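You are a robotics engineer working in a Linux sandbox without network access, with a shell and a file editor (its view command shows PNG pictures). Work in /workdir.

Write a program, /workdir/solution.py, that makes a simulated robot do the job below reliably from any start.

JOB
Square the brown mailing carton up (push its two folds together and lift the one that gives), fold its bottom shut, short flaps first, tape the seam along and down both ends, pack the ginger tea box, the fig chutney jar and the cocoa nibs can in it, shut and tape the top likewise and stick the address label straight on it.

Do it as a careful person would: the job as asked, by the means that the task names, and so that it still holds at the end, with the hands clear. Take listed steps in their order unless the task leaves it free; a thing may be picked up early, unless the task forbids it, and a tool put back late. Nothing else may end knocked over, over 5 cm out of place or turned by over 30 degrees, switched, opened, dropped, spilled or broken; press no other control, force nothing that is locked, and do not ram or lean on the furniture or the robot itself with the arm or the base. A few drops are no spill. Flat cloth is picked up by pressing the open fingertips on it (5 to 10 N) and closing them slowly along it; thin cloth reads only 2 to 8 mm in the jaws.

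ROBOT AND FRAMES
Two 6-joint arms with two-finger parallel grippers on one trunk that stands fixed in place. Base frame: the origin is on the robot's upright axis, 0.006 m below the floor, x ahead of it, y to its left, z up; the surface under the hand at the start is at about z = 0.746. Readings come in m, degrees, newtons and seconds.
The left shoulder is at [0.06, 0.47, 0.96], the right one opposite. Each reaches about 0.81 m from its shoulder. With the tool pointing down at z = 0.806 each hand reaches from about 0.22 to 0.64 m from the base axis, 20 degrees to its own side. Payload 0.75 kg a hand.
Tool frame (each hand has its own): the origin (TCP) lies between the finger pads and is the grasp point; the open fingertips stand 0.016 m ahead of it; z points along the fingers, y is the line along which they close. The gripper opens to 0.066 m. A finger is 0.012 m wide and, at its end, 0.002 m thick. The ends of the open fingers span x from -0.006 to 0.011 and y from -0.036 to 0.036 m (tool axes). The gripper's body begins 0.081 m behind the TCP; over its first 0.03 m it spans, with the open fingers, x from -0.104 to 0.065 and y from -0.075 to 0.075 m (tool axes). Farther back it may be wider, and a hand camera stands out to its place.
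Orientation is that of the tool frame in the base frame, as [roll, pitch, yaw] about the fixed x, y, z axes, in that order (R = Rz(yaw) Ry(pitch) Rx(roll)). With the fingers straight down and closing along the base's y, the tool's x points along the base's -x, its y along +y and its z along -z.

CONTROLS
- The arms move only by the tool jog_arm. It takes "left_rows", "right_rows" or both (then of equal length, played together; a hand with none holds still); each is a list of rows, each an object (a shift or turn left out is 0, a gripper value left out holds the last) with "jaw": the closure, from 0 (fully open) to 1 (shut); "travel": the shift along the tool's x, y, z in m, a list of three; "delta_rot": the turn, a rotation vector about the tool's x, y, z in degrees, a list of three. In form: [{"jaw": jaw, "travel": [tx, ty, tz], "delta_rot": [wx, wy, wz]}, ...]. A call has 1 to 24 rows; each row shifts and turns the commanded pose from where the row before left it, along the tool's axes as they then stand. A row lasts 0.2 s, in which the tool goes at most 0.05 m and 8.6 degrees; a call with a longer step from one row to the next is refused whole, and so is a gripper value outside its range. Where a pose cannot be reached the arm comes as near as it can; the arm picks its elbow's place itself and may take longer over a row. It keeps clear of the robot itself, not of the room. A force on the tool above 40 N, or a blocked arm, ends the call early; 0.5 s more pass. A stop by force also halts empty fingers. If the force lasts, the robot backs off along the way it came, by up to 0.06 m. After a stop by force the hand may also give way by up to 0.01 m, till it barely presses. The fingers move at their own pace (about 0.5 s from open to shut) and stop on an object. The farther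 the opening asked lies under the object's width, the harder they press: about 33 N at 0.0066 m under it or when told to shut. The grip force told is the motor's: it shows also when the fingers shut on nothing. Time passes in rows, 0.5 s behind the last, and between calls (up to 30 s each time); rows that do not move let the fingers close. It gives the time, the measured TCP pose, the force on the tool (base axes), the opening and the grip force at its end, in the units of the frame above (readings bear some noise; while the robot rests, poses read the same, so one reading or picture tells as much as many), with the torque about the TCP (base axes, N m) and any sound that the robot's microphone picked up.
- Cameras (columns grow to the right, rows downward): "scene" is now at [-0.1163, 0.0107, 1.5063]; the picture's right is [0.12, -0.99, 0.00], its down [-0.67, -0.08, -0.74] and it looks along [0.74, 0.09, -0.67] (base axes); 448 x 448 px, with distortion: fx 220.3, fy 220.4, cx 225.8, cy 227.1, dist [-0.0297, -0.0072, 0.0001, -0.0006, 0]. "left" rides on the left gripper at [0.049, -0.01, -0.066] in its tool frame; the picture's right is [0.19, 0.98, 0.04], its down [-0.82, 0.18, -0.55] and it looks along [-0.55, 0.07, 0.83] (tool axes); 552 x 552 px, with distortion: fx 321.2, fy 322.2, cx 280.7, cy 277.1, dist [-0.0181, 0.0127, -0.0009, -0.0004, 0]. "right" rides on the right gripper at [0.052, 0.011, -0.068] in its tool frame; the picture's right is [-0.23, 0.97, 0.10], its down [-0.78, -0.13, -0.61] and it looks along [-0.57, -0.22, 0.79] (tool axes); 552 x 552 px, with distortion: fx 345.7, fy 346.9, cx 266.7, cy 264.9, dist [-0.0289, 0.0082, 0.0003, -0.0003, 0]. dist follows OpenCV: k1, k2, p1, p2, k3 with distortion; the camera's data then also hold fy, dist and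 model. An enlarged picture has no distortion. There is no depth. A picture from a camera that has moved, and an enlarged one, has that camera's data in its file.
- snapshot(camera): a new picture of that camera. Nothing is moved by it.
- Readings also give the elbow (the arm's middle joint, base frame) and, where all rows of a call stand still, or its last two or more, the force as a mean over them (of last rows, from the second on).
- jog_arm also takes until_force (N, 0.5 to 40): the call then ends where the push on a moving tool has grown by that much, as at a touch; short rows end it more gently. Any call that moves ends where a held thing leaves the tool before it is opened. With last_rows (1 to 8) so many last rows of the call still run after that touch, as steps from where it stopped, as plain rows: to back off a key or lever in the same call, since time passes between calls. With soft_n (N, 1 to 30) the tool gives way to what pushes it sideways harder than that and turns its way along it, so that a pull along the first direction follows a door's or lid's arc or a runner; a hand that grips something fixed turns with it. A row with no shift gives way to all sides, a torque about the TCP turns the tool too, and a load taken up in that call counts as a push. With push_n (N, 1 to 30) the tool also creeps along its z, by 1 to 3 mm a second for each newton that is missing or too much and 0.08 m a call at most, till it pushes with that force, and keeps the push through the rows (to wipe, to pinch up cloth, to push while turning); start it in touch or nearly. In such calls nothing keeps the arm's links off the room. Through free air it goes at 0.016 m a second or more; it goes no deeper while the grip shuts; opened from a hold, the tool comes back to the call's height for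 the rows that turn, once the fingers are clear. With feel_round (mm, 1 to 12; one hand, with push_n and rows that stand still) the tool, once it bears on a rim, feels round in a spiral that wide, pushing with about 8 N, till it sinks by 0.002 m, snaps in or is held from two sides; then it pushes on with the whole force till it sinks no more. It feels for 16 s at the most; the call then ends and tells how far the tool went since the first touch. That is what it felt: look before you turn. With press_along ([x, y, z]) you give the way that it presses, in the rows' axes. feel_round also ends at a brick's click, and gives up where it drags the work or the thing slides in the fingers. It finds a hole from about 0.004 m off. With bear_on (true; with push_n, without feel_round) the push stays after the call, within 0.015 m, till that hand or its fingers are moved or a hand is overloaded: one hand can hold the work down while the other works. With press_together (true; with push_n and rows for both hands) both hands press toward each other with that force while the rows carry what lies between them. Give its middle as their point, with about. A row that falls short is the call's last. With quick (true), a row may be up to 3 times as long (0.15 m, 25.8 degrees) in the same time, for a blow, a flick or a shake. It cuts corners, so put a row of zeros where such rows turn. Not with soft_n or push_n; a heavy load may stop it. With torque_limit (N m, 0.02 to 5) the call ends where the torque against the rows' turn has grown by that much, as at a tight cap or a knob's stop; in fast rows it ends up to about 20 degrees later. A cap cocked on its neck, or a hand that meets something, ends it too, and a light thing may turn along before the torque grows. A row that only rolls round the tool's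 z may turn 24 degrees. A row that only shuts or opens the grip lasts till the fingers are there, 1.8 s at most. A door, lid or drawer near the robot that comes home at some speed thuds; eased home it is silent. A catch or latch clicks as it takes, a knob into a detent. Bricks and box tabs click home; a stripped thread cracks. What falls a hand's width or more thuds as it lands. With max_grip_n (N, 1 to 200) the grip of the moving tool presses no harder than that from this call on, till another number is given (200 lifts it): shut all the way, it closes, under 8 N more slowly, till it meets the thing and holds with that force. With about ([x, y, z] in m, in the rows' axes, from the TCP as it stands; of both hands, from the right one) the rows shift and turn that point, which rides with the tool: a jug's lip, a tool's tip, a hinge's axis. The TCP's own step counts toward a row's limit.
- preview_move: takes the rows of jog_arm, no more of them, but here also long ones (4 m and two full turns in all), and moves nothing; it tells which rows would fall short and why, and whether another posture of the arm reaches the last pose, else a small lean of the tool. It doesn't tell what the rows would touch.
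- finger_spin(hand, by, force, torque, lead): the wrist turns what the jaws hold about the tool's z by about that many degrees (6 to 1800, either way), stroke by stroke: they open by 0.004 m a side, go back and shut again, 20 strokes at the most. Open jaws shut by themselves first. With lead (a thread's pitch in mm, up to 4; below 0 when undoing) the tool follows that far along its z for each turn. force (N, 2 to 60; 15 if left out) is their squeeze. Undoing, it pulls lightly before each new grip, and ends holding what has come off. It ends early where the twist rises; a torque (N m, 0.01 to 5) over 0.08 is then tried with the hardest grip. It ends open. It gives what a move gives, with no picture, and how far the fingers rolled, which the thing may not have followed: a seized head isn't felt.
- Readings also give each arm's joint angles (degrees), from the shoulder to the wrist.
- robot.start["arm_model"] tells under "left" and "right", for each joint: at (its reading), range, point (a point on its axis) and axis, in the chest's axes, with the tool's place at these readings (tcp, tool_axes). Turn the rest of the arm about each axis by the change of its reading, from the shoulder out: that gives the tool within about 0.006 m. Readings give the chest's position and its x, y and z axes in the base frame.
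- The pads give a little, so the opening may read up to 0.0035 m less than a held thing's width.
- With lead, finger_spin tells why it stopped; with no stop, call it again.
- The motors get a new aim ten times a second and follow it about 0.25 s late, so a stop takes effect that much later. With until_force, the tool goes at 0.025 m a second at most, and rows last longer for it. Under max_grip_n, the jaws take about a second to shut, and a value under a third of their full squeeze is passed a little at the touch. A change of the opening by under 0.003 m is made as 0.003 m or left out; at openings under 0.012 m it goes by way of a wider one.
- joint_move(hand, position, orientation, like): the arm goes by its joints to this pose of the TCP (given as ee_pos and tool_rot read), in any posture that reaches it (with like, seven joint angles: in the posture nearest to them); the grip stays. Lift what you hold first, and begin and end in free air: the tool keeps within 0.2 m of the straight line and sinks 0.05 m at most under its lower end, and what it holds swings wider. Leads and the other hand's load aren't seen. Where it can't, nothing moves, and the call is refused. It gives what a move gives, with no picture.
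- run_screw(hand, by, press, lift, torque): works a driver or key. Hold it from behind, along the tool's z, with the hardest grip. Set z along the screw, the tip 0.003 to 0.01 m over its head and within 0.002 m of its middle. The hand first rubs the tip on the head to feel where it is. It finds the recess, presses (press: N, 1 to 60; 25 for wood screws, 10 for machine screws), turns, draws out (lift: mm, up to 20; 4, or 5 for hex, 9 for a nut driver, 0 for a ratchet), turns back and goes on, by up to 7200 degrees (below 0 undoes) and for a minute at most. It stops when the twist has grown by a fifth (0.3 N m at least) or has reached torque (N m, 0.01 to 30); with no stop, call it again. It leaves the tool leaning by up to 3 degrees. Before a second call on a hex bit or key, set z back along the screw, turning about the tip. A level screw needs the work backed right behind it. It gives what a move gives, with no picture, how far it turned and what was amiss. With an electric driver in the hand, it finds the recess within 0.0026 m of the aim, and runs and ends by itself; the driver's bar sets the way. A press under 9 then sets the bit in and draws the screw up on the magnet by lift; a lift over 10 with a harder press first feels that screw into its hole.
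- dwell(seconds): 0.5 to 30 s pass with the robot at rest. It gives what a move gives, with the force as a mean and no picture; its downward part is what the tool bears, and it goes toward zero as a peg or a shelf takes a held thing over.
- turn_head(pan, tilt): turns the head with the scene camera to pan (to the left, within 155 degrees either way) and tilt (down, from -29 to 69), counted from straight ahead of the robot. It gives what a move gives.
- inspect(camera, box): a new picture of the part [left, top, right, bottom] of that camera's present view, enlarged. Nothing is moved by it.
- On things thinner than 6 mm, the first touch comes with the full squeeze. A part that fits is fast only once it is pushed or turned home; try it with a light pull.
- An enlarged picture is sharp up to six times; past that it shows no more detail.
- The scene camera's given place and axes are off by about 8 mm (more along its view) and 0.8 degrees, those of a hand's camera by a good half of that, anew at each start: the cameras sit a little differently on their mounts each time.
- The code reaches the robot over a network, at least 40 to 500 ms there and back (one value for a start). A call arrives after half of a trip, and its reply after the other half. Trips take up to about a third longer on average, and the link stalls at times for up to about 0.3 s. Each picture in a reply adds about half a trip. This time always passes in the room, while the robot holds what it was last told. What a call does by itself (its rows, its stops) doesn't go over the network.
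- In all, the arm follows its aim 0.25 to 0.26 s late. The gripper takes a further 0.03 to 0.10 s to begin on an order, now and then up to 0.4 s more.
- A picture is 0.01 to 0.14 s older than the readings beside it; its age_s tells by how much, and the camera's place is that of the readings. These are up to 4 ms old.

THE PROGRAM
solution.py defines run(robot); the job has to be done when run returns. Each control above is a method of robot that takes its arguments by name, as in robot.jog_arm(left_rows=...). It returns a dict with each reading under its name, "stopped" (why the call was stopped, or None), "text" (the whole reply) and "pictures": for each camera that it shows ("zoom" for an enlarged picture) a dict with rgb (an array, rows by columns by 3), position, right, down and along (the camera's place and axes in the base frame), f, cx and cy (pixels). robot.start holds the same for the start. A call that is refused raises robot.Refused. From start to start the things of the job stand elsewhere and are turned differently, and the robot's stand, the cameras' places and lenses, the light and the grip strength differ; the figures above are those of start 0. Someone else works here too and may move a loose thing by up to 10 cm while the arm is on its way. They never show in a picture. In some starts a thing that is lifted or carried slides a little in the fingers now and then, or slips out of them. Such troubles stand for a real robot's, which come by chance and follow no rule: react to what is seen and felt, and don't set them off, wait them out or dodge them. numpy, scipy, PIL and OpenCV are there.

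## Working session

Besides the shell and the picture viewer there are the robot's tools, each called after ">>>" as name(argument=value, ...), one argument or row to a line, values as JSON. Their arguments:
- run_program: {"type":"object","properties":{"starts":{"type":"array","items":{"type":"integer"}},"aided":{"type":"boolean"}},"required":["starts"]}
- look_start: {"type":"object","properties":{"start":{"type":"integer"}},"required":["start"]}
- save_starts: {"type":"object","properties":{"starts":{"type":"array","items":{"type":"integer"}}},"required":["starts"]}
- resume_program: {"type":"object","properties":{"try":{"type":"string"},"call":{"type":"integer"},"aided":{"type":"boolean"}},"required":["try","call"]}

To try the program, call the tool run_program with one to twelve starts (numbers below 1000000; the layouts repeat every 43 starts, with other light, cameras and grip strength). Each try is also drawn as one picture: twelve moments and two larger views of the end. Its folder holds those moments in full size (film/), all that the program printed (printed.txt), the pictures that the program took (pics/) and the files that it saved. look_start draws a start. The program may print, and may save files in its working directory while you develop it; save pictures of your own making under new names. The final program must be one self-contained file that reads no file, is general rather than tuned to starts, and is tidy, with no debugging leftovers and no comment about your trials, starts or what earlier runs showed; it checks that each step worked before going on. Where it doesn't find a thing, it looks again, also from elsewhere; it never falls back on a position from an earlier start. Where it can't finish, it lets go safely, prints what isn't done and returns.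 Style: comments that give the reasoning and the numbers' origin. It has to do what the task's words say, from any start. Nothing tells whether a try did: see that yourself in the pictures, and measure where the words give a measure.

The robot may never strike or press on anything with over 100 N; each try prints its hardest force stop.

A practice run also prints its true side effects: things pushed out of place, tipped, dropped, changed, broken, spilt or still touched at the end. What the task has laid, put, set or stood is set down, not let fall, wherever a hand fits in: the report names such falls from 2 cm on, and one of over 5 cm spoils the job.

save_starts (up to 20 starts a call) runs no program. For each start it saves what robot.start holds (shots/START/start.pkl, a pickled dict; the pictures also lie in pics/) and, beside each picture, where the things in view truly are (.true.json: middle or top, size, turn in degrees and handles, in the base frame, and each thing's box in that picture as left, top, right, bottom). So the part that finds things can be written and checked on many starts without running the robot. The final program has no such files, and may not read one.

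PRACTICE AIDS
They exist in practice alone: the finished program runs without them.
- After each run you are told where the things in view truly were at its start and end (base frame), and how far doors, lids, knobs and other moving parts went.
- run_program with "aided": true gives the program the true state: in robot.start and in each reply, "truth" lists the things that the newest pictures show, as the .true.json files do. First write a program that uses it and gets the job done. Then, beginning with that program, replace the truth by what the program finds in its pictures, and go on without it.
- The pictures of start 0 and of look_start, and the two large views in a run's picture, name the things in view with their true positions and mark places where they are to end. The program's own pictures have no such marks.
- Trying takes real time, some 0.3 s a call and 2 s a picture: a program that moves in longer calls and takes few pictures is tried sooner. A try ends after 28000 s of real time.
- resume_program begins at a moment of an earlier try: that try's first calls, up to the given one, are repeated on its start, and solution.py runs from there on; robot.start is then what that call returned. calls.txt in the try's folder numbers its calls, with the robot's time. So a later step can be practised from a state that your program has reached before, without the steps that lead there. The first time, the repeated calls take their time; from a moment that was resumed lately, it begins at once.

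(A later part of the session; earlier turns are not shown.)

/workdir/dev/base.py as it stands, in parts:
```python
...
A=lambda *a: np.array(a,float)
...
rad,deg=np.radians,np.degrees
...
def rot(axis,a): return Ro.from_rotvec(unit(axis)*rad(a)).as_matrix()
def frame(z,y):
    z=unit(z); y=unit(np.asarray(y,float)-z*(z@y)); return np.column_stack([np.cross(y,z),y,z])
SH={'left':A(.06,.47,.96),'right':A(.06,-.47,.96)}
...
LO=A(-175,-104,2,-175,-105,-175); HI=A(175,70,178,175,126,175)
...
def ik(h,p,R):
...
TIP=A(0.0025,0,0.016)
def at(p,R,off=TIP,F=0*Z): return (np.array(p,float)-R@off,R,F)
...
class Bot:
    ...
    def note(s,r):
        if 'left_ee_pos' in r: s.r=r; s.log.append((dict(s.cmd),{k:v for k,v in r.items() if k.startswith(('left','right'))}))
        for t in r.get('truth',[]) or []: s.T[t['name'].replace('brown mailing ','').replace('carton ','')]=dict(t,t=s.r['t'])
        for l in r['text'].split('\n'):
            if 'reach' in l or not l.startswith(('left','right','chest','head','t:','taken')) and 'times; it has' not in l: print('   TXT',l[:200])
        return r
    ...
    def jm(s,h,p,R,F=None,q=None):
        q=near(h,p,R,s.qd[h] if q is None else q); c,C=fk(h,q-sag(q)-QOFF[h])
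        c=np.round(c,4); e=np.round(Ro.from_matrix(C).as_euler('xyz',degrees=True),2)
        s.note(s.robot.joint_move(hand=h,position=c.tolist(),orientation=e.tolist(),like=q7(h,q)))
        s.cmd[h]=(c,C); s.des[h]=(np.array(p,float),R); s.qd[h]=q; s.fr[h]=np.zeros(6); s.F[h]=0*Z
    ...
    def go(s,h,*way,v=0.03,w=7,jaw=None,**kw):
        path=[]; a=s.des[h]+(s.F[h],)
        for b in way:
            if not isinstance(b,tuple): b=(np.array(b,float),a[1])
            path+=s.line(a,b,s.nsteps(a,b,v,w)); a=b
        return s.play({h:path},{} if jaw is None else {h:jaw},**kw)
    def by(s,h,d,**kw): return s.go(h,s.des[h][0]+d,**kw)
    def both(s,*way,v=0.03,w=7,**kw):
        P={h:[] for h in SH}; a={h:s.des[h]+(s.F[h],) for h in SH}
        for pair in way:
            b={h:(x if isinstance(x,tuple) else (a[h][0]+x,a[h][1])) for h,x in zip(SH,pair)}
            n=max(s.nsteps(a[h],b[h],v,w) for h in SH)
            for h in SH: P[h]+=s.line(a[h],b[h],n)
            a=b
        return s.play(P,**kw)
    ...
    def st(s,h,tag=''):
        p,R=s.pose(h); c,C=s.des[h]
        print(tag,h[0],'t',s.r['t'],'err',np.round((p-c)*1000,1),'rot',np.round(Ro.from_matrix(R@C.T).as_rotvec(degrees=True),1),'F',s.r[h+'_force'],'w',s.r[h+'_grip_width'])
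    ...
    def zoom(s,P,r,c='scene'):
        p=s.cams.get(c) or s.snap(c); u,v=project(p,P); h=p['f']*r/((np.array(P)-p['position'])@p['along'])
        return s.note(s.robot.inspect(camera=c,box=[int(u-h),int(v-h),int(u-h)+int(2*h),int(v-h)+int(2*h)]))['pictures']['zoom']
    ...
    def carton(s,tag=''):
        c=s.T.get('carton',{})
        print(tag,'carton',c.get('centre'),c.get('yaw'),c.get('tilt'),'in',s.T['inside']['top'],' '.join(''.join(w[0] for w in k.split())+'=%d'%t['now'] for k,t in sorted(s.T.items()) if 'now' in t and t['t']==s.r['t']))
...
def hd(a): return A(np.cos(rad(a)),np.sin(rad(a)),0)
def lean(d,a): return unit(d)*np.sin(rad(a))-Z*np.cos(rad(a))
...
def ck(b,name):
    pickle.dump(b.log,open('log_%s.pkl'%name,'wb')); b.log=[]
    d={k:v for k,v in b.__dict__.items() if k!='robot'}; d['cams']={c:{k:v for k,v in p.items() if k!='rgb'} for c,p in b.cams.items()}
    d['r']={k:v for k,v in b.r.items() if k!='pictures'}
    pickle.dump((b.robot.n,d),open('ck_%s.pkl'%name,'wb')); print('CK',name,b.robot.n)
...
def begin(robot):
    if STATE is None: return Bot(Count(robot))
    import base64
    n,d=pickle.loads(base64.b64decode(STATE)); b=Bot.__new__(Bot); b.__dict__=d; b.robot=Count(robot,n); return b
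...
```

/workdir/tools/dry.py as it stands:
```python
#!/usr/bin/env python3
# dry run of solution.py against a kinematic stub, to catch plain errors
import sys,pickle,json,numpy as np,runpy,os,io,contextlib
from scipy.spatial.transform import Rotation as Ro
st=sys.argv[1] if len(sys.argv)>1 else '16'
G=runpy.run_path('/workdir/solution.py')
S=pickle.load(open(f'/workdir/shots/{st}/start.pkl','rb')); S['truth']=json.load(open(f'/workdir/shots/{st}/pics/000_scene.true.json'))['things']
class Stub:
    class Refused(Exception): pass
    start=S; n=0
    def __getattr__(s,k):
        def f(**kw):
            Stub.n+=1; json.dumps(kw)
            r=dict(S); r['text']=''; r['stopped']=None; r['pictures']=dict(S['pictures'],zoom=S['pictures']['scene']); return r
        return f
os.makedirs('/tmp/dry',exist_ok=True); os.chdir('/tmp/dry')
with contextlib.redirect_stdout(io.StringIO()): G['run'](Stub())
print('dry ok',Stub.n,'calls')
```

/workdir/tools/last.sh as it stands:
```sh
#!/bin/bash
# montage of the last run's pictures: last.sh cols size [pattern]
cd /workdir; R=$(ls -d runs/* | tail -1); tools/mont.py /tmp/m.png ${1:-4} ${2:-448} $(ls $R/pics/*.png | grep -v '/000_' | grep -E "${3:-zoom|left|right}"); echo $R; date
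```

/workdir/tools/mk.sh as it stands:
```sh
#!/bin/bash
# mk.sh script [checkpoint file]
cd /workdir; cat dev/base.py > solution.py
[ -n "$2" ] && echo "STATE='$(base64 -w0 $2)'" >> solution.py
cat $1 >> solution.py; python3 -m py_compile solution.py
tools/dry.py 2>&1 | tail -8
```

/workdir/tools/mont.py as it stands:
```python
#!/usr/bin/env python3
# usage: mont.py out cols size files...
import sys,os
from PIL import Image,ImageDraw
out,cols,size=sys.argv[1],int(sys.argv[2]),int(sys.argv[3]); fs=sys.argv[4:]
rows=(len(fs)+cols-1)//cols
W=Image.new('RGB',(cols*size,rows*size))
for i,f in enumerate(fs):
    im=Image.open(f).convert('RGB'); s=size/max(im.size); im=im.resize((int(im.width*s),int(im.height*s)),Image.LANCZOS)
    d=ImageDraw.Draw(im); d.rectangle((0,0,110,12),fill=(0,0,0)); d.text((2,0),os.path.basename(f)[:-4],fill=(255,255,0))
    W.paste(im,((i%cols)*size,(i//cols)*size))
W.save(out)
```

>>> resume_program(
  try="016_start16",
  call=12,
  aided=true,
)

```text
start 16: the program ran to its end; ended at 55 s after 12 calls; force stops 1, the hardest at 48 N; side effects: none; picture: runs/017_start16/film.png
truly, at the start (base frame, m): brown mailing carton middle [0.44, -0.133, 0.739], turned -101.0 degrees; ginger tea box middle [0.271, 0.129, 0.766], turned -34.0 degrees; brown mailing carton inside top [0.396, -0.124, 0.815], turned -101.0 degrees; fig chutney jar middle [0.41, 0.119, 0.77], turned -80.0 degrees; cocoa nibs can middle [0.339, 0.207, 0.77], turned -114.0 degrees; address label middle [0.537, 0.135, 0.812], turned -70.0 degrees; brown mailing carton front bottom flap middle [0.352, -0.116, 0.739], turned to 0.0 degrees (shut 90.0, open 0.0); brown mailing carton back bottom flap middle [0.324, -0.263, 0.748], turned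 to 0.0 degrees (shut 90.0, open 0.0); brown mailing carton back wall middle [0.412, -0.28, 0.748], turned to 178.0 degrees (shut 90.0, open 0.0); brown mailing carton left bottom flap middle [0.363, -0.082, 0.745], turned to 0.0 degrees (shut 90.0, open 0.0); brown mailing carton left wall middle [0.446, -0.098, 0.745], turned to 2.0 degrees (shut 90.0, open 0.0); brown mailing carton front top flap middle [0.527, -0.149, 0.739], turned to 0.0 degrees (shut 90.0, open 0.0); brown mailing carton back top flap middle [0.499, -0.296, 0.748], turned to 0.0 degrees (shut 90.0, open 0.0); brown mailing carton left top flap middle [0.53, -0.114, 0.745], turned to 0.0 degrees (shut 90.0, open 0.0); label feeder middle [0.561, 0.144, 0.774], turned -70.0 degrees; carton leaflet middle [0.695, -0.222, 0.87], turned -92.0 degrees
truly, at the end (base frame, m): brown mailing carton middle [0.431, -0.168, 0.739], turned -101.0 degrees; ginger tea box middle [0.271, 0.129, 0.766], turned -34.0 degrees; brown mailing carton inside top [0.387, -0.159, 0.815], turned -101.0 degrees; fig chutney jar middle [0.41, 0.119, 0.77], turned -80.0 degrees; cocoa nibs can middle [0.339, 0.207, 0.77], turned -114.0 degrees; address label middle [0.537, 0.135, 0.812], turned -70.0 degrees; brown mailing carton right wall middle [0.409, -0.282, 0.815], turned to 86.6 degrees (shut 90.0, open 0.0); brown mailing carton right bottom flap middle [0.326, -0.265, 0.815], turned to 1.5 degrees (shut 90.0, open 0.0); brown mailing carton back wall middle [0.43, -0.176, 0.892], turned to 93.4 degrees (shut 90.0, open 0.0); brown mailing carton right top flap middle [0.493, -0.298, 0.815], turned to -0.0 degrees (shut 90.0, open 0.0); brown mailing carton back bottom flap middle [0.342, -0.159, 0.892], turned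 to 0.0 degrees (shut 90.0, open 0.0); label feeder middle [0.561, 0.144, 0.774], turned -70.0 degrees; brown mailing carton back top flap middle [0.517, -0.193, 0.892], turned to 0.0 degrees (shut 90.0, open 0.0); brown mailing carton left wall middle [0.452, -0.062, 0.816], turned to 86.6 degrees (shut 90.0, open 0.0); brown mailing carton left bottom flap middle [0.368, -0.046, 0.816], turned to -0.0 degrees (shut 90.0, open 0.0); brown mailing carton left top flap middle [0.535, -0.078, 0.816], turned to 0.0 degrees (shut 90.0, open 0.0)
truly, parts that move: brown mailing carton front bottom flap turns from 90 (shut) to 0 (open) degrees: 0 at the start, 0 to 0.1 on the way, 0 at the end; brown mailing carton back bottom flap turns from 90 (shut) to 0 (open) degrees: 0 at the start, 0 to 0 on the way, 0 at the end; brown mailing carton back wall turns from 90 (shut) to 0 (open) degrees: 178 at the start, 45.1 to 178 on the way, 93.4 at the end; brown mailing carton left bottom flap turns from 90 (shut) to 0 (open) degrees: 0 at the start, 0 to 0 on the way, -0 at the end; brown mailing carton left wall turns from 90 (shut) to 0 (open) degrees: 2 at the start, 2 to 134.9 on the way, 86.6 at the end; brown mailing carton front top flap turns from 90 (shut) to 0 (open) degrees: 0 at the start, 0 to 1.2 on the way, 1.2 at the end; brown mailing carton back top flap turns from 90 (shut) to 0 (open) degrees: 0 at the start, 0 to 0 on the way, 0 at the end; brown mailing carton left top flap turns from 90 (shut) to 0 (open) degrees: 0 at the start, 0 to 0 on the way, 0 at the end
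left off carton [0.404, -0.196, 0.739] -99.0 0 in [0.36, -0.189, 0.816] bbf=0 btf=0 bw=77 fbf=0 ftf=0 lw=102 rbf=0 rtf=0 rw=102
 r t 27.5 err [ 1.1 -0.3  1.3] rot [-0.2 -0.4  0.4] F [-9.1, -3.3, 7.6] w 0.0659
135 carton [0.416, -0.198, 0.739] -98.0 0 in [0.372, -0.192, 0.815] bbf=0 btf=0 bw=47 fbf=0 ftf=1 lbf=0 lw=132 rbf=0 rtf=0 rw=132
 r t 31.1 err [0.9 2.3 0.7] rot [ 0.2 -0.3  0.3] F [0.8, 0.2, 6.3] w 0.0659
CK 135 16
   TXT stops so far: 1, the hardest at 48 N
   TXT stopped in row 10 (right hand): the force on the tool passed its limit at 48 N (the readings are from after the stop); the commanded pose is now the measured one
160 carton [0.424, -0.19, 0.739] -99.0 0 in [0.379, -0.183, 0.815] bbf=0 btf=0 bw=45 fbf=0 ftf=1 lbf=0 lw=134 rbf=1 rtf=0 rw=134
 r t 34.1 err [0. 0. 0.] rot [0. 0. 0.] F [-1.8, -0.2, -1.6] w 0.0659
   TXT stops so far: 1, the hardest at 48 N
back120 carton [0.431, -0.168, 0.739] -101.0 0 in [0.387, -0.159, 0.815] bbf=0 btf=0 bw=93 fbf=0 lbf=0 lw=86 rbf=1 rtf=0 rw=86
 r t 39.2 err [ 1.  -0.8 -0.1] rot [0.  0.2 0.2] F [10.9, 4.1, -2.3] w 0.0659
   TXT stops so far: 1, the hardest at 48 N
back90 carton [0.431, -0.168, 0.739] -101.0 0 in [0.387, -0.159, 0.815] bbf=0 btf=0 bw=93 lbf=0 ltf=0 lw=86 rbf=1 rtf=0 rw=86
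 r t 43.4 err [0.8 0.1 0.2] rot [0.1 0.1 0.4] F [11.3, 3.0, -0.4] w 0.0659
   TXT stops so far: 1, the hardest at 48 N
wait carton [0.431, -0.168, 0.739] -101.0 0 in [0.387, -0.159, 0.815] bbf=0 btf=0 bw=93 lbf=0 ltf=0 lw=86 rbf=1 rtf=0 rw=86
 r t 54.5 err [0.4 0.1 0.2] rot [0.1 0.2 0.4] F [11.5, 2.4, 0.7] w 0.0659
CK sq 24
```

```bash
cd /workdir; tools/last.sh 4 400
```

```text
runs/017_start16
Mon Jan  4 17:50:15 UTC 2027
```

View /tmp/m.png

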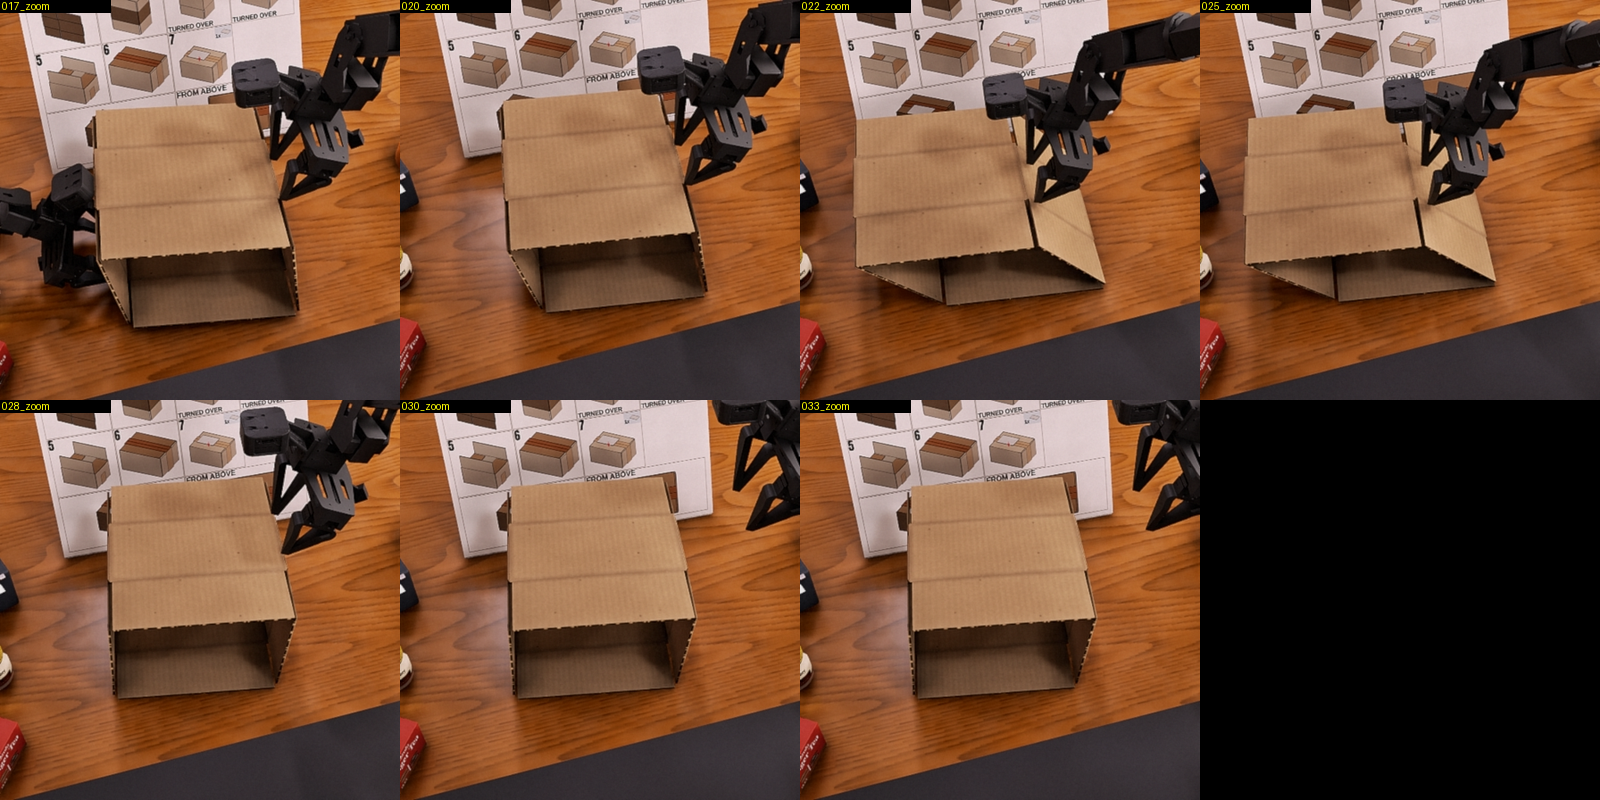

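```bash
cd /workdir; cat >> dev/base.py <<'E'
UPC=A(-.003,0,.016)
I=np.interp
def track(h,path):
    """best start posture from which the whole path can be followed; returns (margin, q0)"""
    best=(-1e3,None)
    for q0 in ik(h,*path[0][:2]):
        q=q0; m=1e3
        for e in path:
            S=ik(h,*e[:2])
            if not S: m=-500; break
            n=min(S,key=lambda s:np.abs(s-q).max())
            m=min(m,(n-LO).min(),(HI-n).min(),abs(n[4])-5,60-np.abs(n-q).max()); q=n
        if m>best[0]: best=(m,q0)
    return best
def up(e,d): return (e[0]+Z*d,e[1],0*Z)
def enter(b,h,path,d=.12):
    m,q=track(h,[up(path[0],d)]+list(path)); print('enter',h,round(m),q); b.jm(h,*up(path[0],d),q=q)
E
cat > dev/e9.py <<'E'
def run(robot):
    b=begin(robot); c=b.T['carton']; zt=b.zt
    u=hd(c['yaw']); v=np.cross(Z,u); M=(A(*c['centre'])+b.T['back wall']['centre'])/2
    def look(tag): b.zoom(M+Z*.05+u*.04,.27); b.carton(tag); b.st('left'); b.st('right')
    def hold(M,roll,t,gap=0,f=5):
        out=[]
        for s in (1,-1):
            R=rot(u,roll)@frame(lean(s*u,t),s*v)
            out.append(at(M-s*u*(.114+gap),R,TIP+A(-.006*np.sign(90-t),0,0),s*u*f))
        return tuple(out)
    M2=A(*M[:2],zt+.126)+u*.04-v*.05
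    way=[hold(M,0,55,.015,0),hold(M,0,55),hold(M2+Z*.05,0,70)]+[hold(M2+Z*.05,-a,70+a*.4) for a in range(10,91,10)]+[hold(M2,-90,106)]
    for i,h in enumerate(SH): enter(b,h,[x[i] for x in way])
    b.both(way[0]); b.both(way[1],v=.005); look('grip')
    b.both(*way[2:-1],v=.015); look('rolled')
    b.both(way[-1],v=.008); look('down')
    b.both(hold(M2,-90,106,.02,0),v=.005); b.both((Z*.18,Z*.18)); look('free')
    ck(b,'stood')
E
tools/mk.sh dev/e9.py runs/017_start16/ck_sq.pkl
```

```text
dry ok 13 calls
```

>>> resume_program(
  try="017_start16",
  call=24,
  aided=true,
)

```text
start 16: the program ran to its end; ended at 79 s after 13 calls; force stops 1, the hardest at 48 N; side effects: none; picture: runs/018_start16/film.png
truly, at the start (base frame, m): brown mailing carton middle [0.44, -0.133, 0.739], turned -101.0 degrees; ginger tea box middle [0.271, 0.129, 0.766], turned -34.0 degrees; brown mailing carton inside top [0.396, -0.124, 0.815], turned -101.0 degrees; fig chutney jar middle [0.41, 0.119, 0.77], turned -80.0 degrees; cocoa nibs can middle [0.339, 0.207, 0.77], turned -114.0 degrees; address label middle [0.537, 0.135, 0.812], turned -70.0 degrees; brown mailing carton front bottom flap middle [0.352, -0.116, 0.739], turned to 0.0 degrees (shut 90.0, open 0.0); brown mailing carton back bottom flap middle [0.324, -0.263, 0.748], turned to 0.0 degrees (shut 90.0, open 0.0); brown mailing carton back wall middle [0.412, -0.28, 0.748], turned to 178.0 degrees (shut 90.0, open 0.0); brown mailing carton left bottom flap middle [0.363, -0.082, 0.745], turned to 0.0 degrees (shut 90.0, open 0.0); brown mailing carton left wall middle [0.446, -0.098, 0.745], turned to 2.0 degrees (shut 90.0, open 0.0); brown mailing carton front top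 flap middle [0.527, -0.149, 0.739], turned to 0.0 degrees (shut 90.0, open 0.0); brown mailing carton back top flap middle [0.499, -0.296, 0.748], turned to 0.0 degrees (shut 90.0, open 0.0); brown mailing carton left top flap middle [0.53, -0.114, 0.745], turned to 0.0 degrees (shut 90.0, open 0.0); label feeder middle [0.561, 0.144, 0.774], turned -70.0 degrees; carton leaflet middle [0.695, -0.222, 0.87], turned -92.0 degrees
truly, at the end (base frame, m): brown mailing carton middle [0.434, -0.09, 0.739], turned -103.0 degrees; ginger tea box middle [0.271, 0.129, 0.766], turned -34.0 degrees; brown mailing carton inside top [0.391, -0.08, 0.815], turned -103.0 degrees; fig chutney jar middle [0.41, 0.119, 0.77], turned -80.0 degrees; cocoa nibs can middle [0.339, 0.207, 0.77], turned -114.0 degrees; address label middle [0.537, 0.135, 0.812], turned -70.0 degrees; brown mailing carton back wall middle [0.414, -0.178, 0.862], turned to 127.4 degrees (shut 90.0, open 0.0); brown mailing carton back bottom flap middle [0.327, -0.158, 0.862], turned to 0.1 degrees (shut 90.0, open 0.0); brown mailing carton left wall middle [0.449, -0.025, 0.801], turned to 52.6 degrees (shut 90.0, open 0.0); brown mailing carton left bottom flap middle [0.366, -0.006, 0.801], turned to -0.0 degrees (shut 90.0, open 0.0); brown mailing carton back top flap middle [0.5, -0.198, 0.862], turned to 0.1 degrees (shut 90.0, open 0.0); brown mailing carton left top flap middle [0.532, -0.044, 0.801], turned to 0.0 degrees (shut 90.0, open 0.0); brown mailing carton right wall middle [0.399, -0.243, 0.799], turned to 52.6 degrees (shut 90.0, open 0.0); brown mailing carton right bottom flap middle [0.316, -0.223, 0.799], turned to 1.3 degrees (shut 90.0, open 0.0); brown mailing carton right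 top flap middle [0.482, -0.262, 0.799], turned to -0.0 degrees (shut 90.0, open 0.0); brown mailing carton front bottom flap middle [0.348, -0.07, 0.739], turned to 1.0 degrees (shut 90.0, open 0.0)
truly, parts that move: brown mailing carton front bottom flap turns from 90 (shut) to 0 (open) degrees: 0 at the start, 0 to 4 on the way, 1 at the end; brown mailing carton back bottom flap turns from 90 (shut) to 0 (open) degrees: 0 at the start, 0 to 0.1 on the way, 0.1 at the end; brown mailing carton back wall turns from 90 (shut) to 0 (open) degrees: 178 at the start, 45.1 to 178 on the way, 127.4 at the end; brown mailing carton left bottom flap turns from 90 (shut) to 0 (open) degrees: 0 at the start, 0 to 0 on the way, -0 at the end; brown mailing carton left wall turns from 90 (shut) to 0 (open) degrees: 2 at the start, 2 to 134.9 on the way, 52.6 at the end; brown mailing carton front top flap turns from 90 (shut) to 0 (open) degrees: 0 at the start, 0 to 1.2 on the way, 1 at the end; brown mailing carton back top flap turns from 90 (shut) to 0 (open) degrees: 0 at the start, 0 to 0.1 on the way, 0.1 at the end; brown mailing carton left top flap turns from 90 (shut) to 0 (open) degrees: 0 at the start, 0 to 0 on the way, 0 at the end
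enter left 12 [-38.3732  45.5958  58.0694 -57.2243  59.9022  85.8419]
   TXT stops so far: 1, the hardest at 48 N
enter right 26 [  -0.7582    5.0293  126.0532   67.3345   60.8756 -121.8849]
   TXT stops so far: 1, the hardest at 48 N
   TXT stops so far: 1, the hardest at 48 N
   TXT stops so far: 1, the hardest at 48 N
grip carton [0.434, -0.157, 0.754] -101.0 8 in [0.392, -0.138, 0.83] bbf=0 bw=113 fbf=0 ftf=1 lbf=0 ltf=0 lw=66 rbf=1 rtf=0 rw=66
 l t 65.0 err [-1.8 -2.2  2.9] rot [ 0.1 -0.4 -0.1] F [-10.8, 13.5, 5.2] w 0.0659
 r t 65.0 err [-2.   1.9 -1.3] rot [0.2 0.6 0.1] F [-10.1, -4.3, 4.7] w 0.0659
   TXT stops so far: 1, the hardest at 48 N
   TXT stops so far: 1, the hardest at 48 N
rolled carton [0.422, -0.148, 0.739] -102.0 1 in [0.378, -0.138, 0.815] bbf=0 btf=0 bw=116 fbf=1 lbf=0 ltf=0 lw=63 rbf=1 rtf=0 rw=63
 l t 72.3 err [-7.4 -5.  -1.3] rot [-0.3  0.1 -0.9] F [9.1, -8.1, -6.8] w 0.0659
 r t 72.3 err [-0.7  2.7  1.3] rot [ 0.2 -0.5  0.6] F [6.2, -4.2, -8.7] w 0.0659
   TXT stops so far: 1, the hardest at 48 N
down carton [0.434, -0.089, 0.741] -103.0 1 in [0.391, -0.081, 0.818] bbf=0 btf=0 bw=145 fbf=1 lbf=0 ltf=0 lw=34 rbf=1 rtf=0 rw=34
 l t 74.8 err [-9.3 -6.   2.8] rot [-0.4 -0.3 -1.3] F [-7.5, 7.7, 6.5] w 0.0659
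 r t 74.8 err [-2.4  4.  -1. ] rot [0.4 0.4 0.8] F [-4.2, -1.0, 8.8] w 0.0659
   TXT stops so far: 1, the hardest at 48 N
   TXT stops so far: 1, the hardest at 48 N
free carton [0.434, -0.09, 0.739] -103.0 0 in [0.391, -0.08, 0.815] bbf=0 btf=0 bw=127 fbf=1 lbf=0 ltf=0 lw=52 rbf=1 rtf=0 rw=52
 l t 79.0 err [ 4.3  0.9 -4.7] rot [ 0.3 -0.   0.5] F [0.2, 0.4, -5.8] w 0.0659
 r t 79.0 err [-1.4 -1.7  1.7] rot [-0.4 -0.   0.1] F [-0.4, 0.7, -8.1] w 0.0659
CK stood 37
```

```bash
cd /workdir; tools/last.sh 5 380
```

```text
runs/018_start16
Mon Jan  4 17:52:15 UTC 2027
```

View /tmp/m.png

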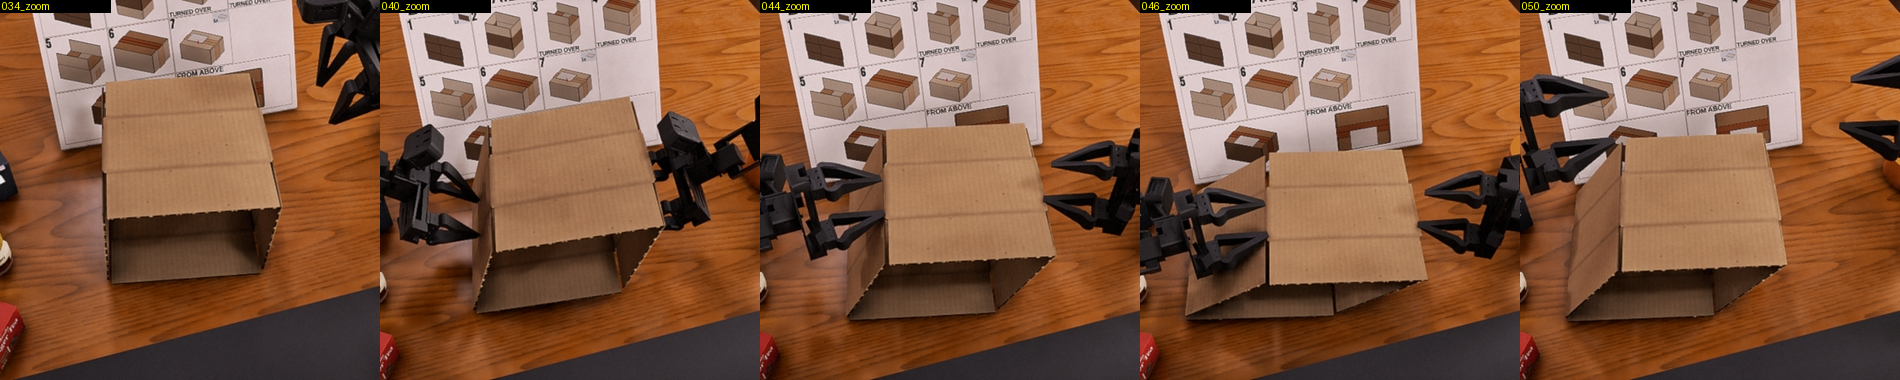

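```bash
cd /workdir; sed -i "s/if 'reach' in l or not l.startswith(('left','right','chest','head','t:','taken'))/if 'reach' in l or not l.startswith(('left','right','chest','head','t:','taken','stops so'))/" dev/base.py
cat > dev/e9.py <<'E'
def run(robot):
    b=begin(robot); c=b.T['carton']; zt=b.zt
    u=hd(c['yaw']); v=np.cross(Z,u); M=(A(*c['centre'])+b.T['back wall']['centre'])/2
    def look(tag): b.zoom(M+Z*.05+u*.04,.27); b.carton(tag); b.st('left'); b.st('right')
    def hold(M,roll,gap=0,f=5):
        out=[]
        for s in (1,-1):
            R=rot(u,roll)@frame(s*u,s*v)
            out.append(at(M+rot(u,roll)@Z*.04-s*u*(.114+gap),R,TIP,s*u*f))
        return tuple(out)
    M2=A(*M[:2],zt+.126)+u*.04-v*.05
    way=[hold(M,0,.015,0),hold(M,0),hold(M2+Z*.05,0)]+[hold(M2+Z*.05,-a) for a in range(10,91,10)]+[hold(M2,-90)]
    for i,h in enumerate(SH): enter(b,h,[x[i] for x in way])
    b.both(way[0]); b.both(way[1],v=.005); look('grip')
    b.both(*way[2:-1],v=.015); look('rolled')
    b.both(way[-1],v=.008); look('down')
    b.both(hold(M2,-90,.02,0),v=.005); b.both((Z*.18,Z*.18)); look('free')
    ck(b,'stood')
E
tools/mk.sh dev/e9.py runs/017_start16/ck_sq.pkl
```

```text
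dry ok 13 calls
```

>>> resume_program(
  try="017_start16",
  call=24,
  aided=true,
)

```text
start 16: the program ran to its end; ended at 76 s after 13 calls; force stops 0; side effects: none; picture: runs/019_start16/film.png
truly, at the start (base frame, m): brown mailing carton middle [0.44, -0.133, 0.739], turned -101.0 degrees; ginger tea box middle [0.271, 0.129, 0.766], turned -34.0 degrees; brown mailing carton inside top [0.396, -0.124, 0.815], turned -101.0 degrees; fig chutney jar middle [0.41, 0.119, 0.77], turned -80.0 degrees; cocoa nibs can middle [0.339, 0.207, 0.77], turned -114.0 degrees; address label middle [0.537, 0.135, 0.812], turned -70.0 degrees; brown mailing carton front bottom flap middle [0.352, -0.116, 0.739], turned to 0.0 degrees (shut 90.0, open 0.0); brown mailing carton back bottom flap middle [0.324, -0.263, 0.748], turned to 0.0 degrees (shut 90.0, open 0.0); brown mailing carton back wall middle [0.412, -0.28, 0.748], turned to 178.0 degrees (shut 90.0, open 0.0); brown mailing carton left bottom flap middle [0.363, -0.082, 0.745], turned to 0.0 degrees (shut 90.0, open 0.0); brown mailing carton left wall middle [0.446, -0.098, 0.745], turned to 2.0 degrees (shut 90.0, open 0.0); brown mailing carton front top flap middle [0.527, -0.149, 0.739], turned to 0.0 degrees (shut 90.0, open 0.0); brown mailing carton back top flap middle [0.499, -0.296, 0.748], turned to 0.0 degrees (shut 90.0, open 0.0); brown mailing carton left top flap middle [0.53, -0.114, 0.745], turned to 0.0 degrees (shut 90.0, open 0.0); label feeder middle [0.561, 0.144, 0.774], turned -70.0 degrees; carton leaflet middle [0.695, -0.222, 0.87], turned -92.0 degrees
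truly, at the end (base frame, m): brown mailing carton middle [0.297, -0.183, 0.863], turned -101.0 degrees; ginger tea box middle [0.271, 0.129, 0.766], turned -34.0 degrees; brown mailing carton inside top [0.373, -0.198, 0.908], turned -101.0 degrees; fig chutney jar middle [0.41, 0.119, 0.77], turned -80.0 degrees; cocoa nibs can middle [0.339, 0.207, 0.77], turned -114.0 degrees; address label middle [0.537, 0.135, 0.812], turned -70.0 degrees; brown mailing carton left bottom flap middle [0.393, -0.09, 0.948], turned to -0.0 degrees (shut 90.0, open 0.0); brown mailing carton right bottom flap middle [0.352, -0.308, 0.948], turned to 1.5 degrees (shut 90.0, open 0.0); brown mailing carton back bottom flap middle [0.447, -0.216, 0.952], turned to 0.0 degrees (shut 90.0, open 0.0); brown mailing carton left wall middle [0.393, -0.09, 0.863], turned to 88.5 degrees (shut 90.0, open 0.0); brown mailing carton right wall middle [0.352, -0.309, 0.863], turned to 88.5 degrees (shut 90.0, open 0.0); brown mailing carton front bottom flap middle [0.297, -0.183, 0.952], turned to 0.1 degrees (shut 90.0, open 0.0); brown mailing carton back wall middle [0.447, -0.216, 0.863], turned to 91.5 degrees (shut 90.0, open 0.0); brown mailing carton left top flap middle [0.393, -0.09, 0.778], turned to 0.0 degrees (shut 90.0, open 0.0); brown mailing carton right top flap middle [0.351, -0.309, 0.778], turned to -0.0 degrees (shut 90.0, open 0.0); brown mailing carton back top flap middle [0.447, -0.216, 0.775], turned to 0.6 degrees (shut 90.0, open 0.0)
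truly, parts that move: brown mailing carton front bottom flap turns from 90 (shut) to 0 (open) degrees: 0 at the start, 0 to 0.1 on the way, 0.1 at the end; brown mailing carton back bottom flap turns from 90 (shut) to 0 (open) degrees: 0 at the start, 0 to 0 on the way, 0 at the end; brown mailing carton back wall turns from 90 (shut) to 0 (open) degrees: 178 at the start, 91.1 to 178 on the way, 91.5 at the end; brown mailing carton left bottom flap turns from 90 (shut) to 0 (open) degrees: 0 at the start, 0 to 0 on the way, -0 at the end; brown mailing carton left wall turns from 90 (shut) to 0 (open) degrees: 2 at the start, 2 to 88.9 on the way, 88.5 at the end; brown mailing carton front top flap turns from 90 (shut) to 0 (open) degrees: 0 at the start, 0 to 1.2 on the way, 0.8 at the end; brown mailing carton back top flap turns from 90 (shut) to 0 (open) degrees: 0 at the start, 0 to 0.8 on the way, 0.6 at the end; brown mailing carton left top flap turns from 90 (shut) to 0 (open) degrees: 0 at the start, 0 to 0 on the way, 0 at the end
enter left 4 [ -34.827    48.5012   68.4768 -101.3286   68.8988  119.0946]
enter right 14 [ -7.5646  16.8825 130.1514 -87.1167 -88.1314  32.9191]
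grip carton [0.435, -0.169, 0.739] -101.0 0 in [0.387, -0.159, 0.815] bbf=0 btf=0 bw=92 fbf=0 ftf=1 lbf=0 ltf=0 lw=87 rbf=1 rtf=0 rw=87
 l t 62.1 err [-0.2  0.1  2.6] rot [-0.1 -0.1  0. ] F [-11.9, 21.6, 7.9] w 0.0659
 r t 62.1 err [ 1.2 -3.1 -1.4] rot [ 0.1  0.2 -0.5] F [-10.1, -11.9, 6.1] w 0.0659
rolled carton [0.298, -0.184, 0.906] -101.0 90 in [0.373, -0.198, 0.952] bbf=0 btf=0 bw=91 fbf=0 lbf=0 ltf=0 lw=88 rbf=1 rtf=0 rw=88
 l t 69.2 err [2.3 1.6 0.6] rot [-0.1 -0.4 -0.1] F [-7.2, 14.4, 3.1] w 0.0659
 r t 69.2 err [ 1.1 -0.4 -0.9] rot [-0.   0.1 -0.4] F [-9.7, -5.7, 5.8] w 0.0659
down carton [0.298, -0.183, 0.863] -101.0 90 in [0.374, -0.198, 0.908] bbf=0 btf=0 bw=91 fbf=0 lbf=0 ltf=0 lw=88 rbf=1 rtf=0 rw=88
 l t 71.8 err [3.3 2.4 6.5] rot [-0.6 -0.1  0.1] F [-9.8, 13.6, 7.8] w 0.0655
 r t 71.8 err [ 1.7 -0.6  2.1] rot [ 0.3 -0.6 -0.4] F [-8.9, -4.8, 10.1] w 0.0651
free carton [0.297, -0.183, 0.863] -101.0 90 in [0.373, -0.198, 0.908] bbf=0 btf=0 bw=91 fbf=0 lbf=0 ltf=0 lw=88 rbf=1 rtf=0 rw=88
 l t 75.9 err [ 2.7 -0.  -6.9] rot [0.2 0.3 0.2] F [0.2, 1.2, -5.5] w 0.0659
 r t 75.9 err [-0.1 -1.2  0.8] rot [0.1 0.2 0.1] F [-1.8, 2.0, -7.0] w 0.0659
CK stood 37
```

```bash
cd /workdir; tools/last.sh 5 380
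```

```text
runs/019_start16
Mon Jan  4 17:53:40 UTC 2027
```

View /tmp/m.png

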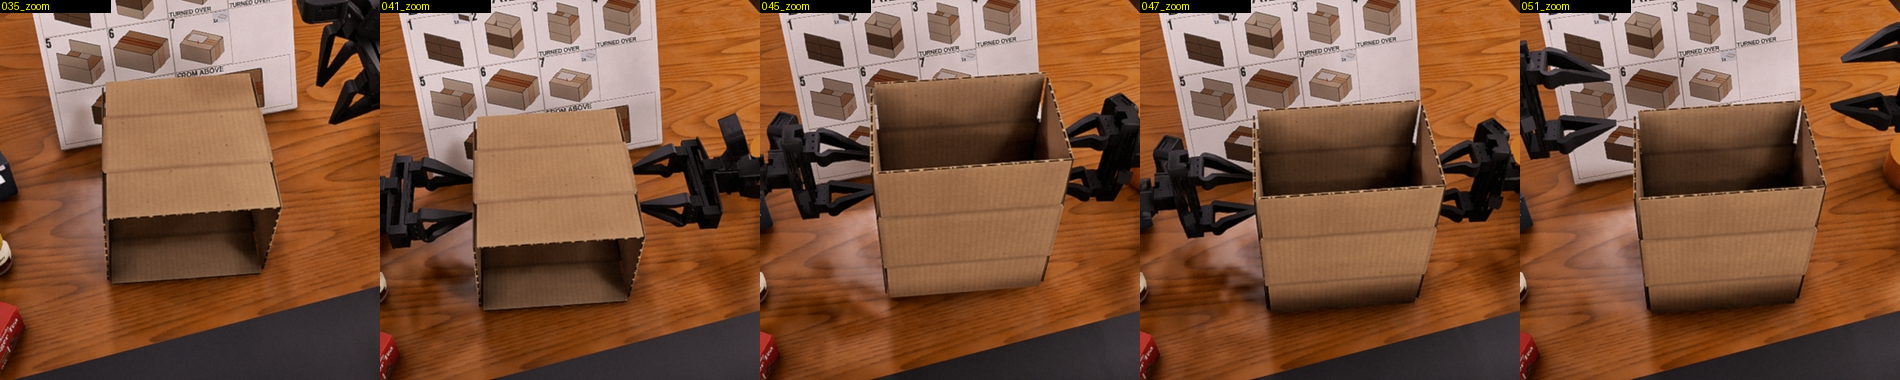

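```bash
cd /workdir; cat >> dev/base.py <<'E'
def boxpose(b):
    l,r=A(*b.T['left wall']['centre']),A(*b.T['right wall']['centre'])
    i=b.T['inside']; u=hd(i['yaw']); return A(*i['top'][:2],b.zt),u,np.cross(Z,u)
E
cat > dev/e10.py <<'E'
def run(robot):
    b=begin(robot); zt=b.zt
    M0,u,v=boxpose(b)
    def look(tag): b.zoom(M0+Z*.17,.22); b.carton(tag)
    b.by('left',-u*.15)
    H=.1255+.047
    def arc(s,a,r=.05,gap=0):
        M,u,v=boxpose(b); d=s*u; w=lambda a: Z*np.cos(rad(a))+d*np.sin(rad(a))
        return at(M-d*.1104+Z*H+w(a)*I(a,[0,60,90,135],[.062,.062,.05,.035])+w(a-90)*(.0035+.002*max(0,np.cos(rad(a)))+gap),frame(-Z,u))
    enter(b,'right',[arc(-1,0,gap=.015),arc(1,90)],.06)
    for s,L in((-1,(90,110,135)),(1,(90,90,100))):
        b.go('right',up(arc(s,0,gap=.015),.04),arc(s,0,gap=.015)); a0=0
        for i,a1 in enumerate(L):
            b.go('right',*[arc(s,a) for a in np.arange(a0,a1+1,5)]); look('at%d'%a1)
            if s==1 and i==1: b.note(b.robot.dwell(seconds=15))
            a0=a1-70
            b.go('right',*[arc(s,a) for a in np.arange(a1,a0-1,-5)]); look('  rel')
        b.by('right',Z*.05)
    ck(b,'short')
E
tools/mk.sh dev/e10.py runs/019_start16/ck_stood.pkl
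```

```text
    return s.play({h:path},{} if jaw is None else {h:jaw},**kw)
           ~~~~~~^^^^^^^^^^^^^^^^^^^^^^^^^^^^^^^^^^^^^^^^^^^^^^
  File "/workdir/solution.py", line 93, in play
    q=near(h,*s.des[h],s.qd[h]); s.fr[h]=np.clip(s.fr[h]+5*(q-s.qd[h]),-FRIC,FRIC); s.qd[h]=q
  File "/workdir/solution.py", line 61, in near
    if not S: raise RuntimeError('no ik %s %s %s'%(h,p,R[:,2]))
              ^^^^^^^^^^^^^^^^^^^^^^^^^^^^^^^^^^^^^^^^^^^^^^^^^
RuntimeError: no ik right [ 0.4082 -0.048   1.021 ] [ 0.  0. -1.]
```

>>> resume_program(
  try="019_start16",
  call=37,
  aided=true,
)

```text
start 16: the program crashed; ended at 113 s after 16 calls; force stops 0; side effects: parcel right bottom is still touched; picture: runs/020_start16/film.png
truly, at the start (base frame, m): brown mailing carton middle [0.44, -0.133, 0.739], turned -101.0 degrees; ginger tea box middle [0.271, 0.129, 0.766], turned -34.0 degrees; brown mailing carton inside top [0.396, -0.124, 0.815], turned -101.0 degrees; fig chutney jar middle [0.41, 0.119, 0.77], turned -80.0 degrees; cocoa nibs can middle [0.339, 0.207, 0.77], turned -114.0 degrees; address label middle [0.537, 0.135, 0.812], turned -70.0 degrees; brown mailing carton front bottom flap middle [0.352, -0.116, 0.739], turned to 0.0 degrees (shut 90.0, open 0.0); brown mailing carton back bottom flap middle [0.324, -0.263, 0.748], turned to 0.0 degrees (shut 90.0, open 0.0); brown mailing carton back wall middle [0.412, -0.28, 0.748], turned to 178.0 degrees (shut 90.0, open 0.0); brown mailing carton left bottom flap middle [0.363, -0.082, 0.745], turned to 0.0 degrees (shut 90.0, open 0.0); brown mailing carton left wall middle [0.446, -0.098, 0.745], turned to 2.0 degrees (shut 90.0, open 0.0); brown mailing carton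 front top flap middle [0.527, -0.149, 0.739], turned to 0.0 degrees (shut 90.0, open 0.0); brown mailing carton back top flap middle [0.499, -0.296, 0.748], turned to 0.0 degrees (shut 90.0, open 0.0); brown mailing carton left top flap middle [0.53, -0.114, 0.745], turned to 0.0 degrees (shut 90.0, open 0.0); label feeder middle [0.561, 0.144, 0.774], turned -70.0 degrees; carton leaflet middle [0.695, -0.222, 0.87], turned -92.0 degrees
truly, at the end (base frame, m): brown mailing carton middle [0.337, -0.002, 0.867], turned -97.0 degrees; ginger tea box middle [0.271, 0.129, 0.766], turned -34.0 degrees; brown mailing carton inside top [0.413, -0.01, 0.911], turned -97.0 degrees; fig chutney jar middle [0.41, 0.119, 0.77], turned -80.0 degrees; cocoa nibs can middle [0.339, 0.207, 0.77], turned -114.0 degrees; address label middle [0.537, 0.135, 0.812], turned -70.0 degrees; brown mailing carton right bottom flap middle [0.398, -0.127, 0.955], turned to 1.4 degrees (shut 90.0, open 0.0); brown mailing carton left bottom flap middle [0.426, 0.094, 0.948], turned to -0.0 degrees (shut 90.0, open 0.0); brown mailing carton front bottom flap middle [0.337, 0.001, 0.955], turned to 0.1 degrees (shut 90.0, open 0.0); brown mailing carton back bottom flap middle [0.487, -0.035, 0.955], turned to 0.0 degrees (shut 90.0, open 0.0); brown mailing carton right wall middle [0.398, -0.131, 0.87], turned to 83.1 degrees (shut 90.0, open 0.0); brown mailing carton back wall middle [0.486, -0.038, 0.867], turned to 96.9 degrees (shut 90.0, open 0.0); brown mailing carton left wall middle [0.425, 0.091, 0.863], turned to 83.1 degrees (shut 90.0, open 0.0); brown mailing carton right top flap middle [0.397, -0.133, 0.785], turned to -0.0 degrees (shut 90.0, open 0.0); brown mailing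 carton front top flap middle [0.336, -0.005, 0.778], turned to 0.6 degrees (shut 90.0, open 0.0); brown mailing carton back top flap middle [0.485, -0.041, 0.778], turned to 0.9 degrees (shut 90.0, open 0.0)
truly, parts that move: brown mailing carton front bottom flap turns from 90 (shut) to 0 (open) degrees: 0 at the start, 0 to 0.1 on the way, 0.1 at the end; brown mailing carton back bottom flap turns from 90 (shut) to 0 (open) degrees: 0 at the start, 0 to 0 on the way, 0 at the end; brown mailing carton back wall turns from 90 (shut) to 0 (open) degrees: 178 at the start, 91.1 to 178 on the way, 96.9 at the end; brown mailing carton left bottom flap turns from 90 (shut) to 0 (open) degrees: 0 at the start, 0 to 0 on the way, -0 at the end; brown mailing carton left wall turns from 90 (shut) to 0 (open) degrees: 2 at the start, 2 to 88.9 on the way, 83.1 at the end; brown mailing carton front top flap turns from 90 (shut) to 0 (open) degrees: 0 at the start, 0 to 1.2 on the way, 0.6 at the end; brown mailing carton back top flap turns from 90 (shut) to 0 (open) degrees: 0 at the start, 0 to 0.9 on the way, 0.9 at the end; brown mailing carton left top flap turns from 90 (shut) to 0 (open) degrees: 0 at the start, 0 to 0 on the way, 0 at the end
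enter right 31 [  26.7569   -7.4256  100.8315    0.       86.5941 -142.2431]
at90 carton [0.305, -0.152, 0.863] -100.0 90 in [0.38, -0.166, 0.908] bbf=0 btf=0 bw=95 fbf=0 ftf=0 lbf=0 lw=84 rbf=1 rtf=0 rw=84
  rel carton [0.312, -0.12, 0.863] -100.0 90 in [0.387, -0.133, 0.908] bbf=0 btf=0 bw=95 fbf=0 ftf=0 lbf=0 lw=84 rbf=1 rtf=0 rw=84
at110 carton [0.319, -0.088, 0.863] -99.0 90 in [0.395, -0.1, 0.908] bbf=0 btf=0 bw=95 fbf=0 ftf=0 lbf=0 lw=84 rbf=1 rtf=0 rw=84
  rel carton [0.326, -0.056, 0.863] -98.0 90 in [0.402, -0.067, 0.908] bbf=0 btf=0 bw=96 fbf=0 ftf=0 lbf=0 lw=84 rbf=1 rtf=0 rw=84
at135 carton [0.331, -0.028, 0.868] -98.0 90 in [0.407, -0.04, 0.913] bbf=0 btf=0 bw=96 fbf=0 ftf=0 lbf=0 lw=83 rbf=0 rtf=0 rw=83
  rel carton [0.337, 0.001, 0.869] -97.0 90 in [0.413, -0.006, 0.913] bbf=0 btf=0 bw=96 fbf=0 ftf=0 lbf=0 lw=83 rbf=1 rtf=0 rw=83
Traceback (most recent call last):
  File "solution.py", line 201, in run
    b.go('right',up(arc(s,0,gap=.015),.04),arc(s,0,gap=.015)); a0=0
    ~~~~^^^^^^^^^^^^^^^^^^^^^^^^^^^^^^^^^^^^^^^^^^^^^^^^^^^^^
  File "solution.py", line 124, in go
    return s.play({h:path},{} if jaw is None else {h:jaw},**kw)
           ~~~~~~^^^^^^^^^^^^^^^^^^^^^^^^^^^^^^^^^^^^^^^^^^^^^^
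  File "solution.py", line 93, in play
    q=near(h,*s.des[h],s.qd[h]); s.fr[h]=np.clip(s.fr[h]+5*(q-s.qd[h]),-FRIC,FRIC); s.qd[h]=q
  File "solution.py", line 61, in near
    if not S: raise RuntimeError('no ik %s %s %s'%(h,p,R[:,2]))
              ^^^^^^^^^^^^^^^^^^^^^^^^^^^^^^^^^^^^^^^^^^^^^^^^^
RuntimeError: no ik right [ 0.4077 -0.0155  1.0133] [ 0.  0. -1.]
```

```bash
cd /workdir; tools/last.sh 7 280
```

```text
runs/020_start16
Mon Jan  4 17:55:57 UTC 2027
```

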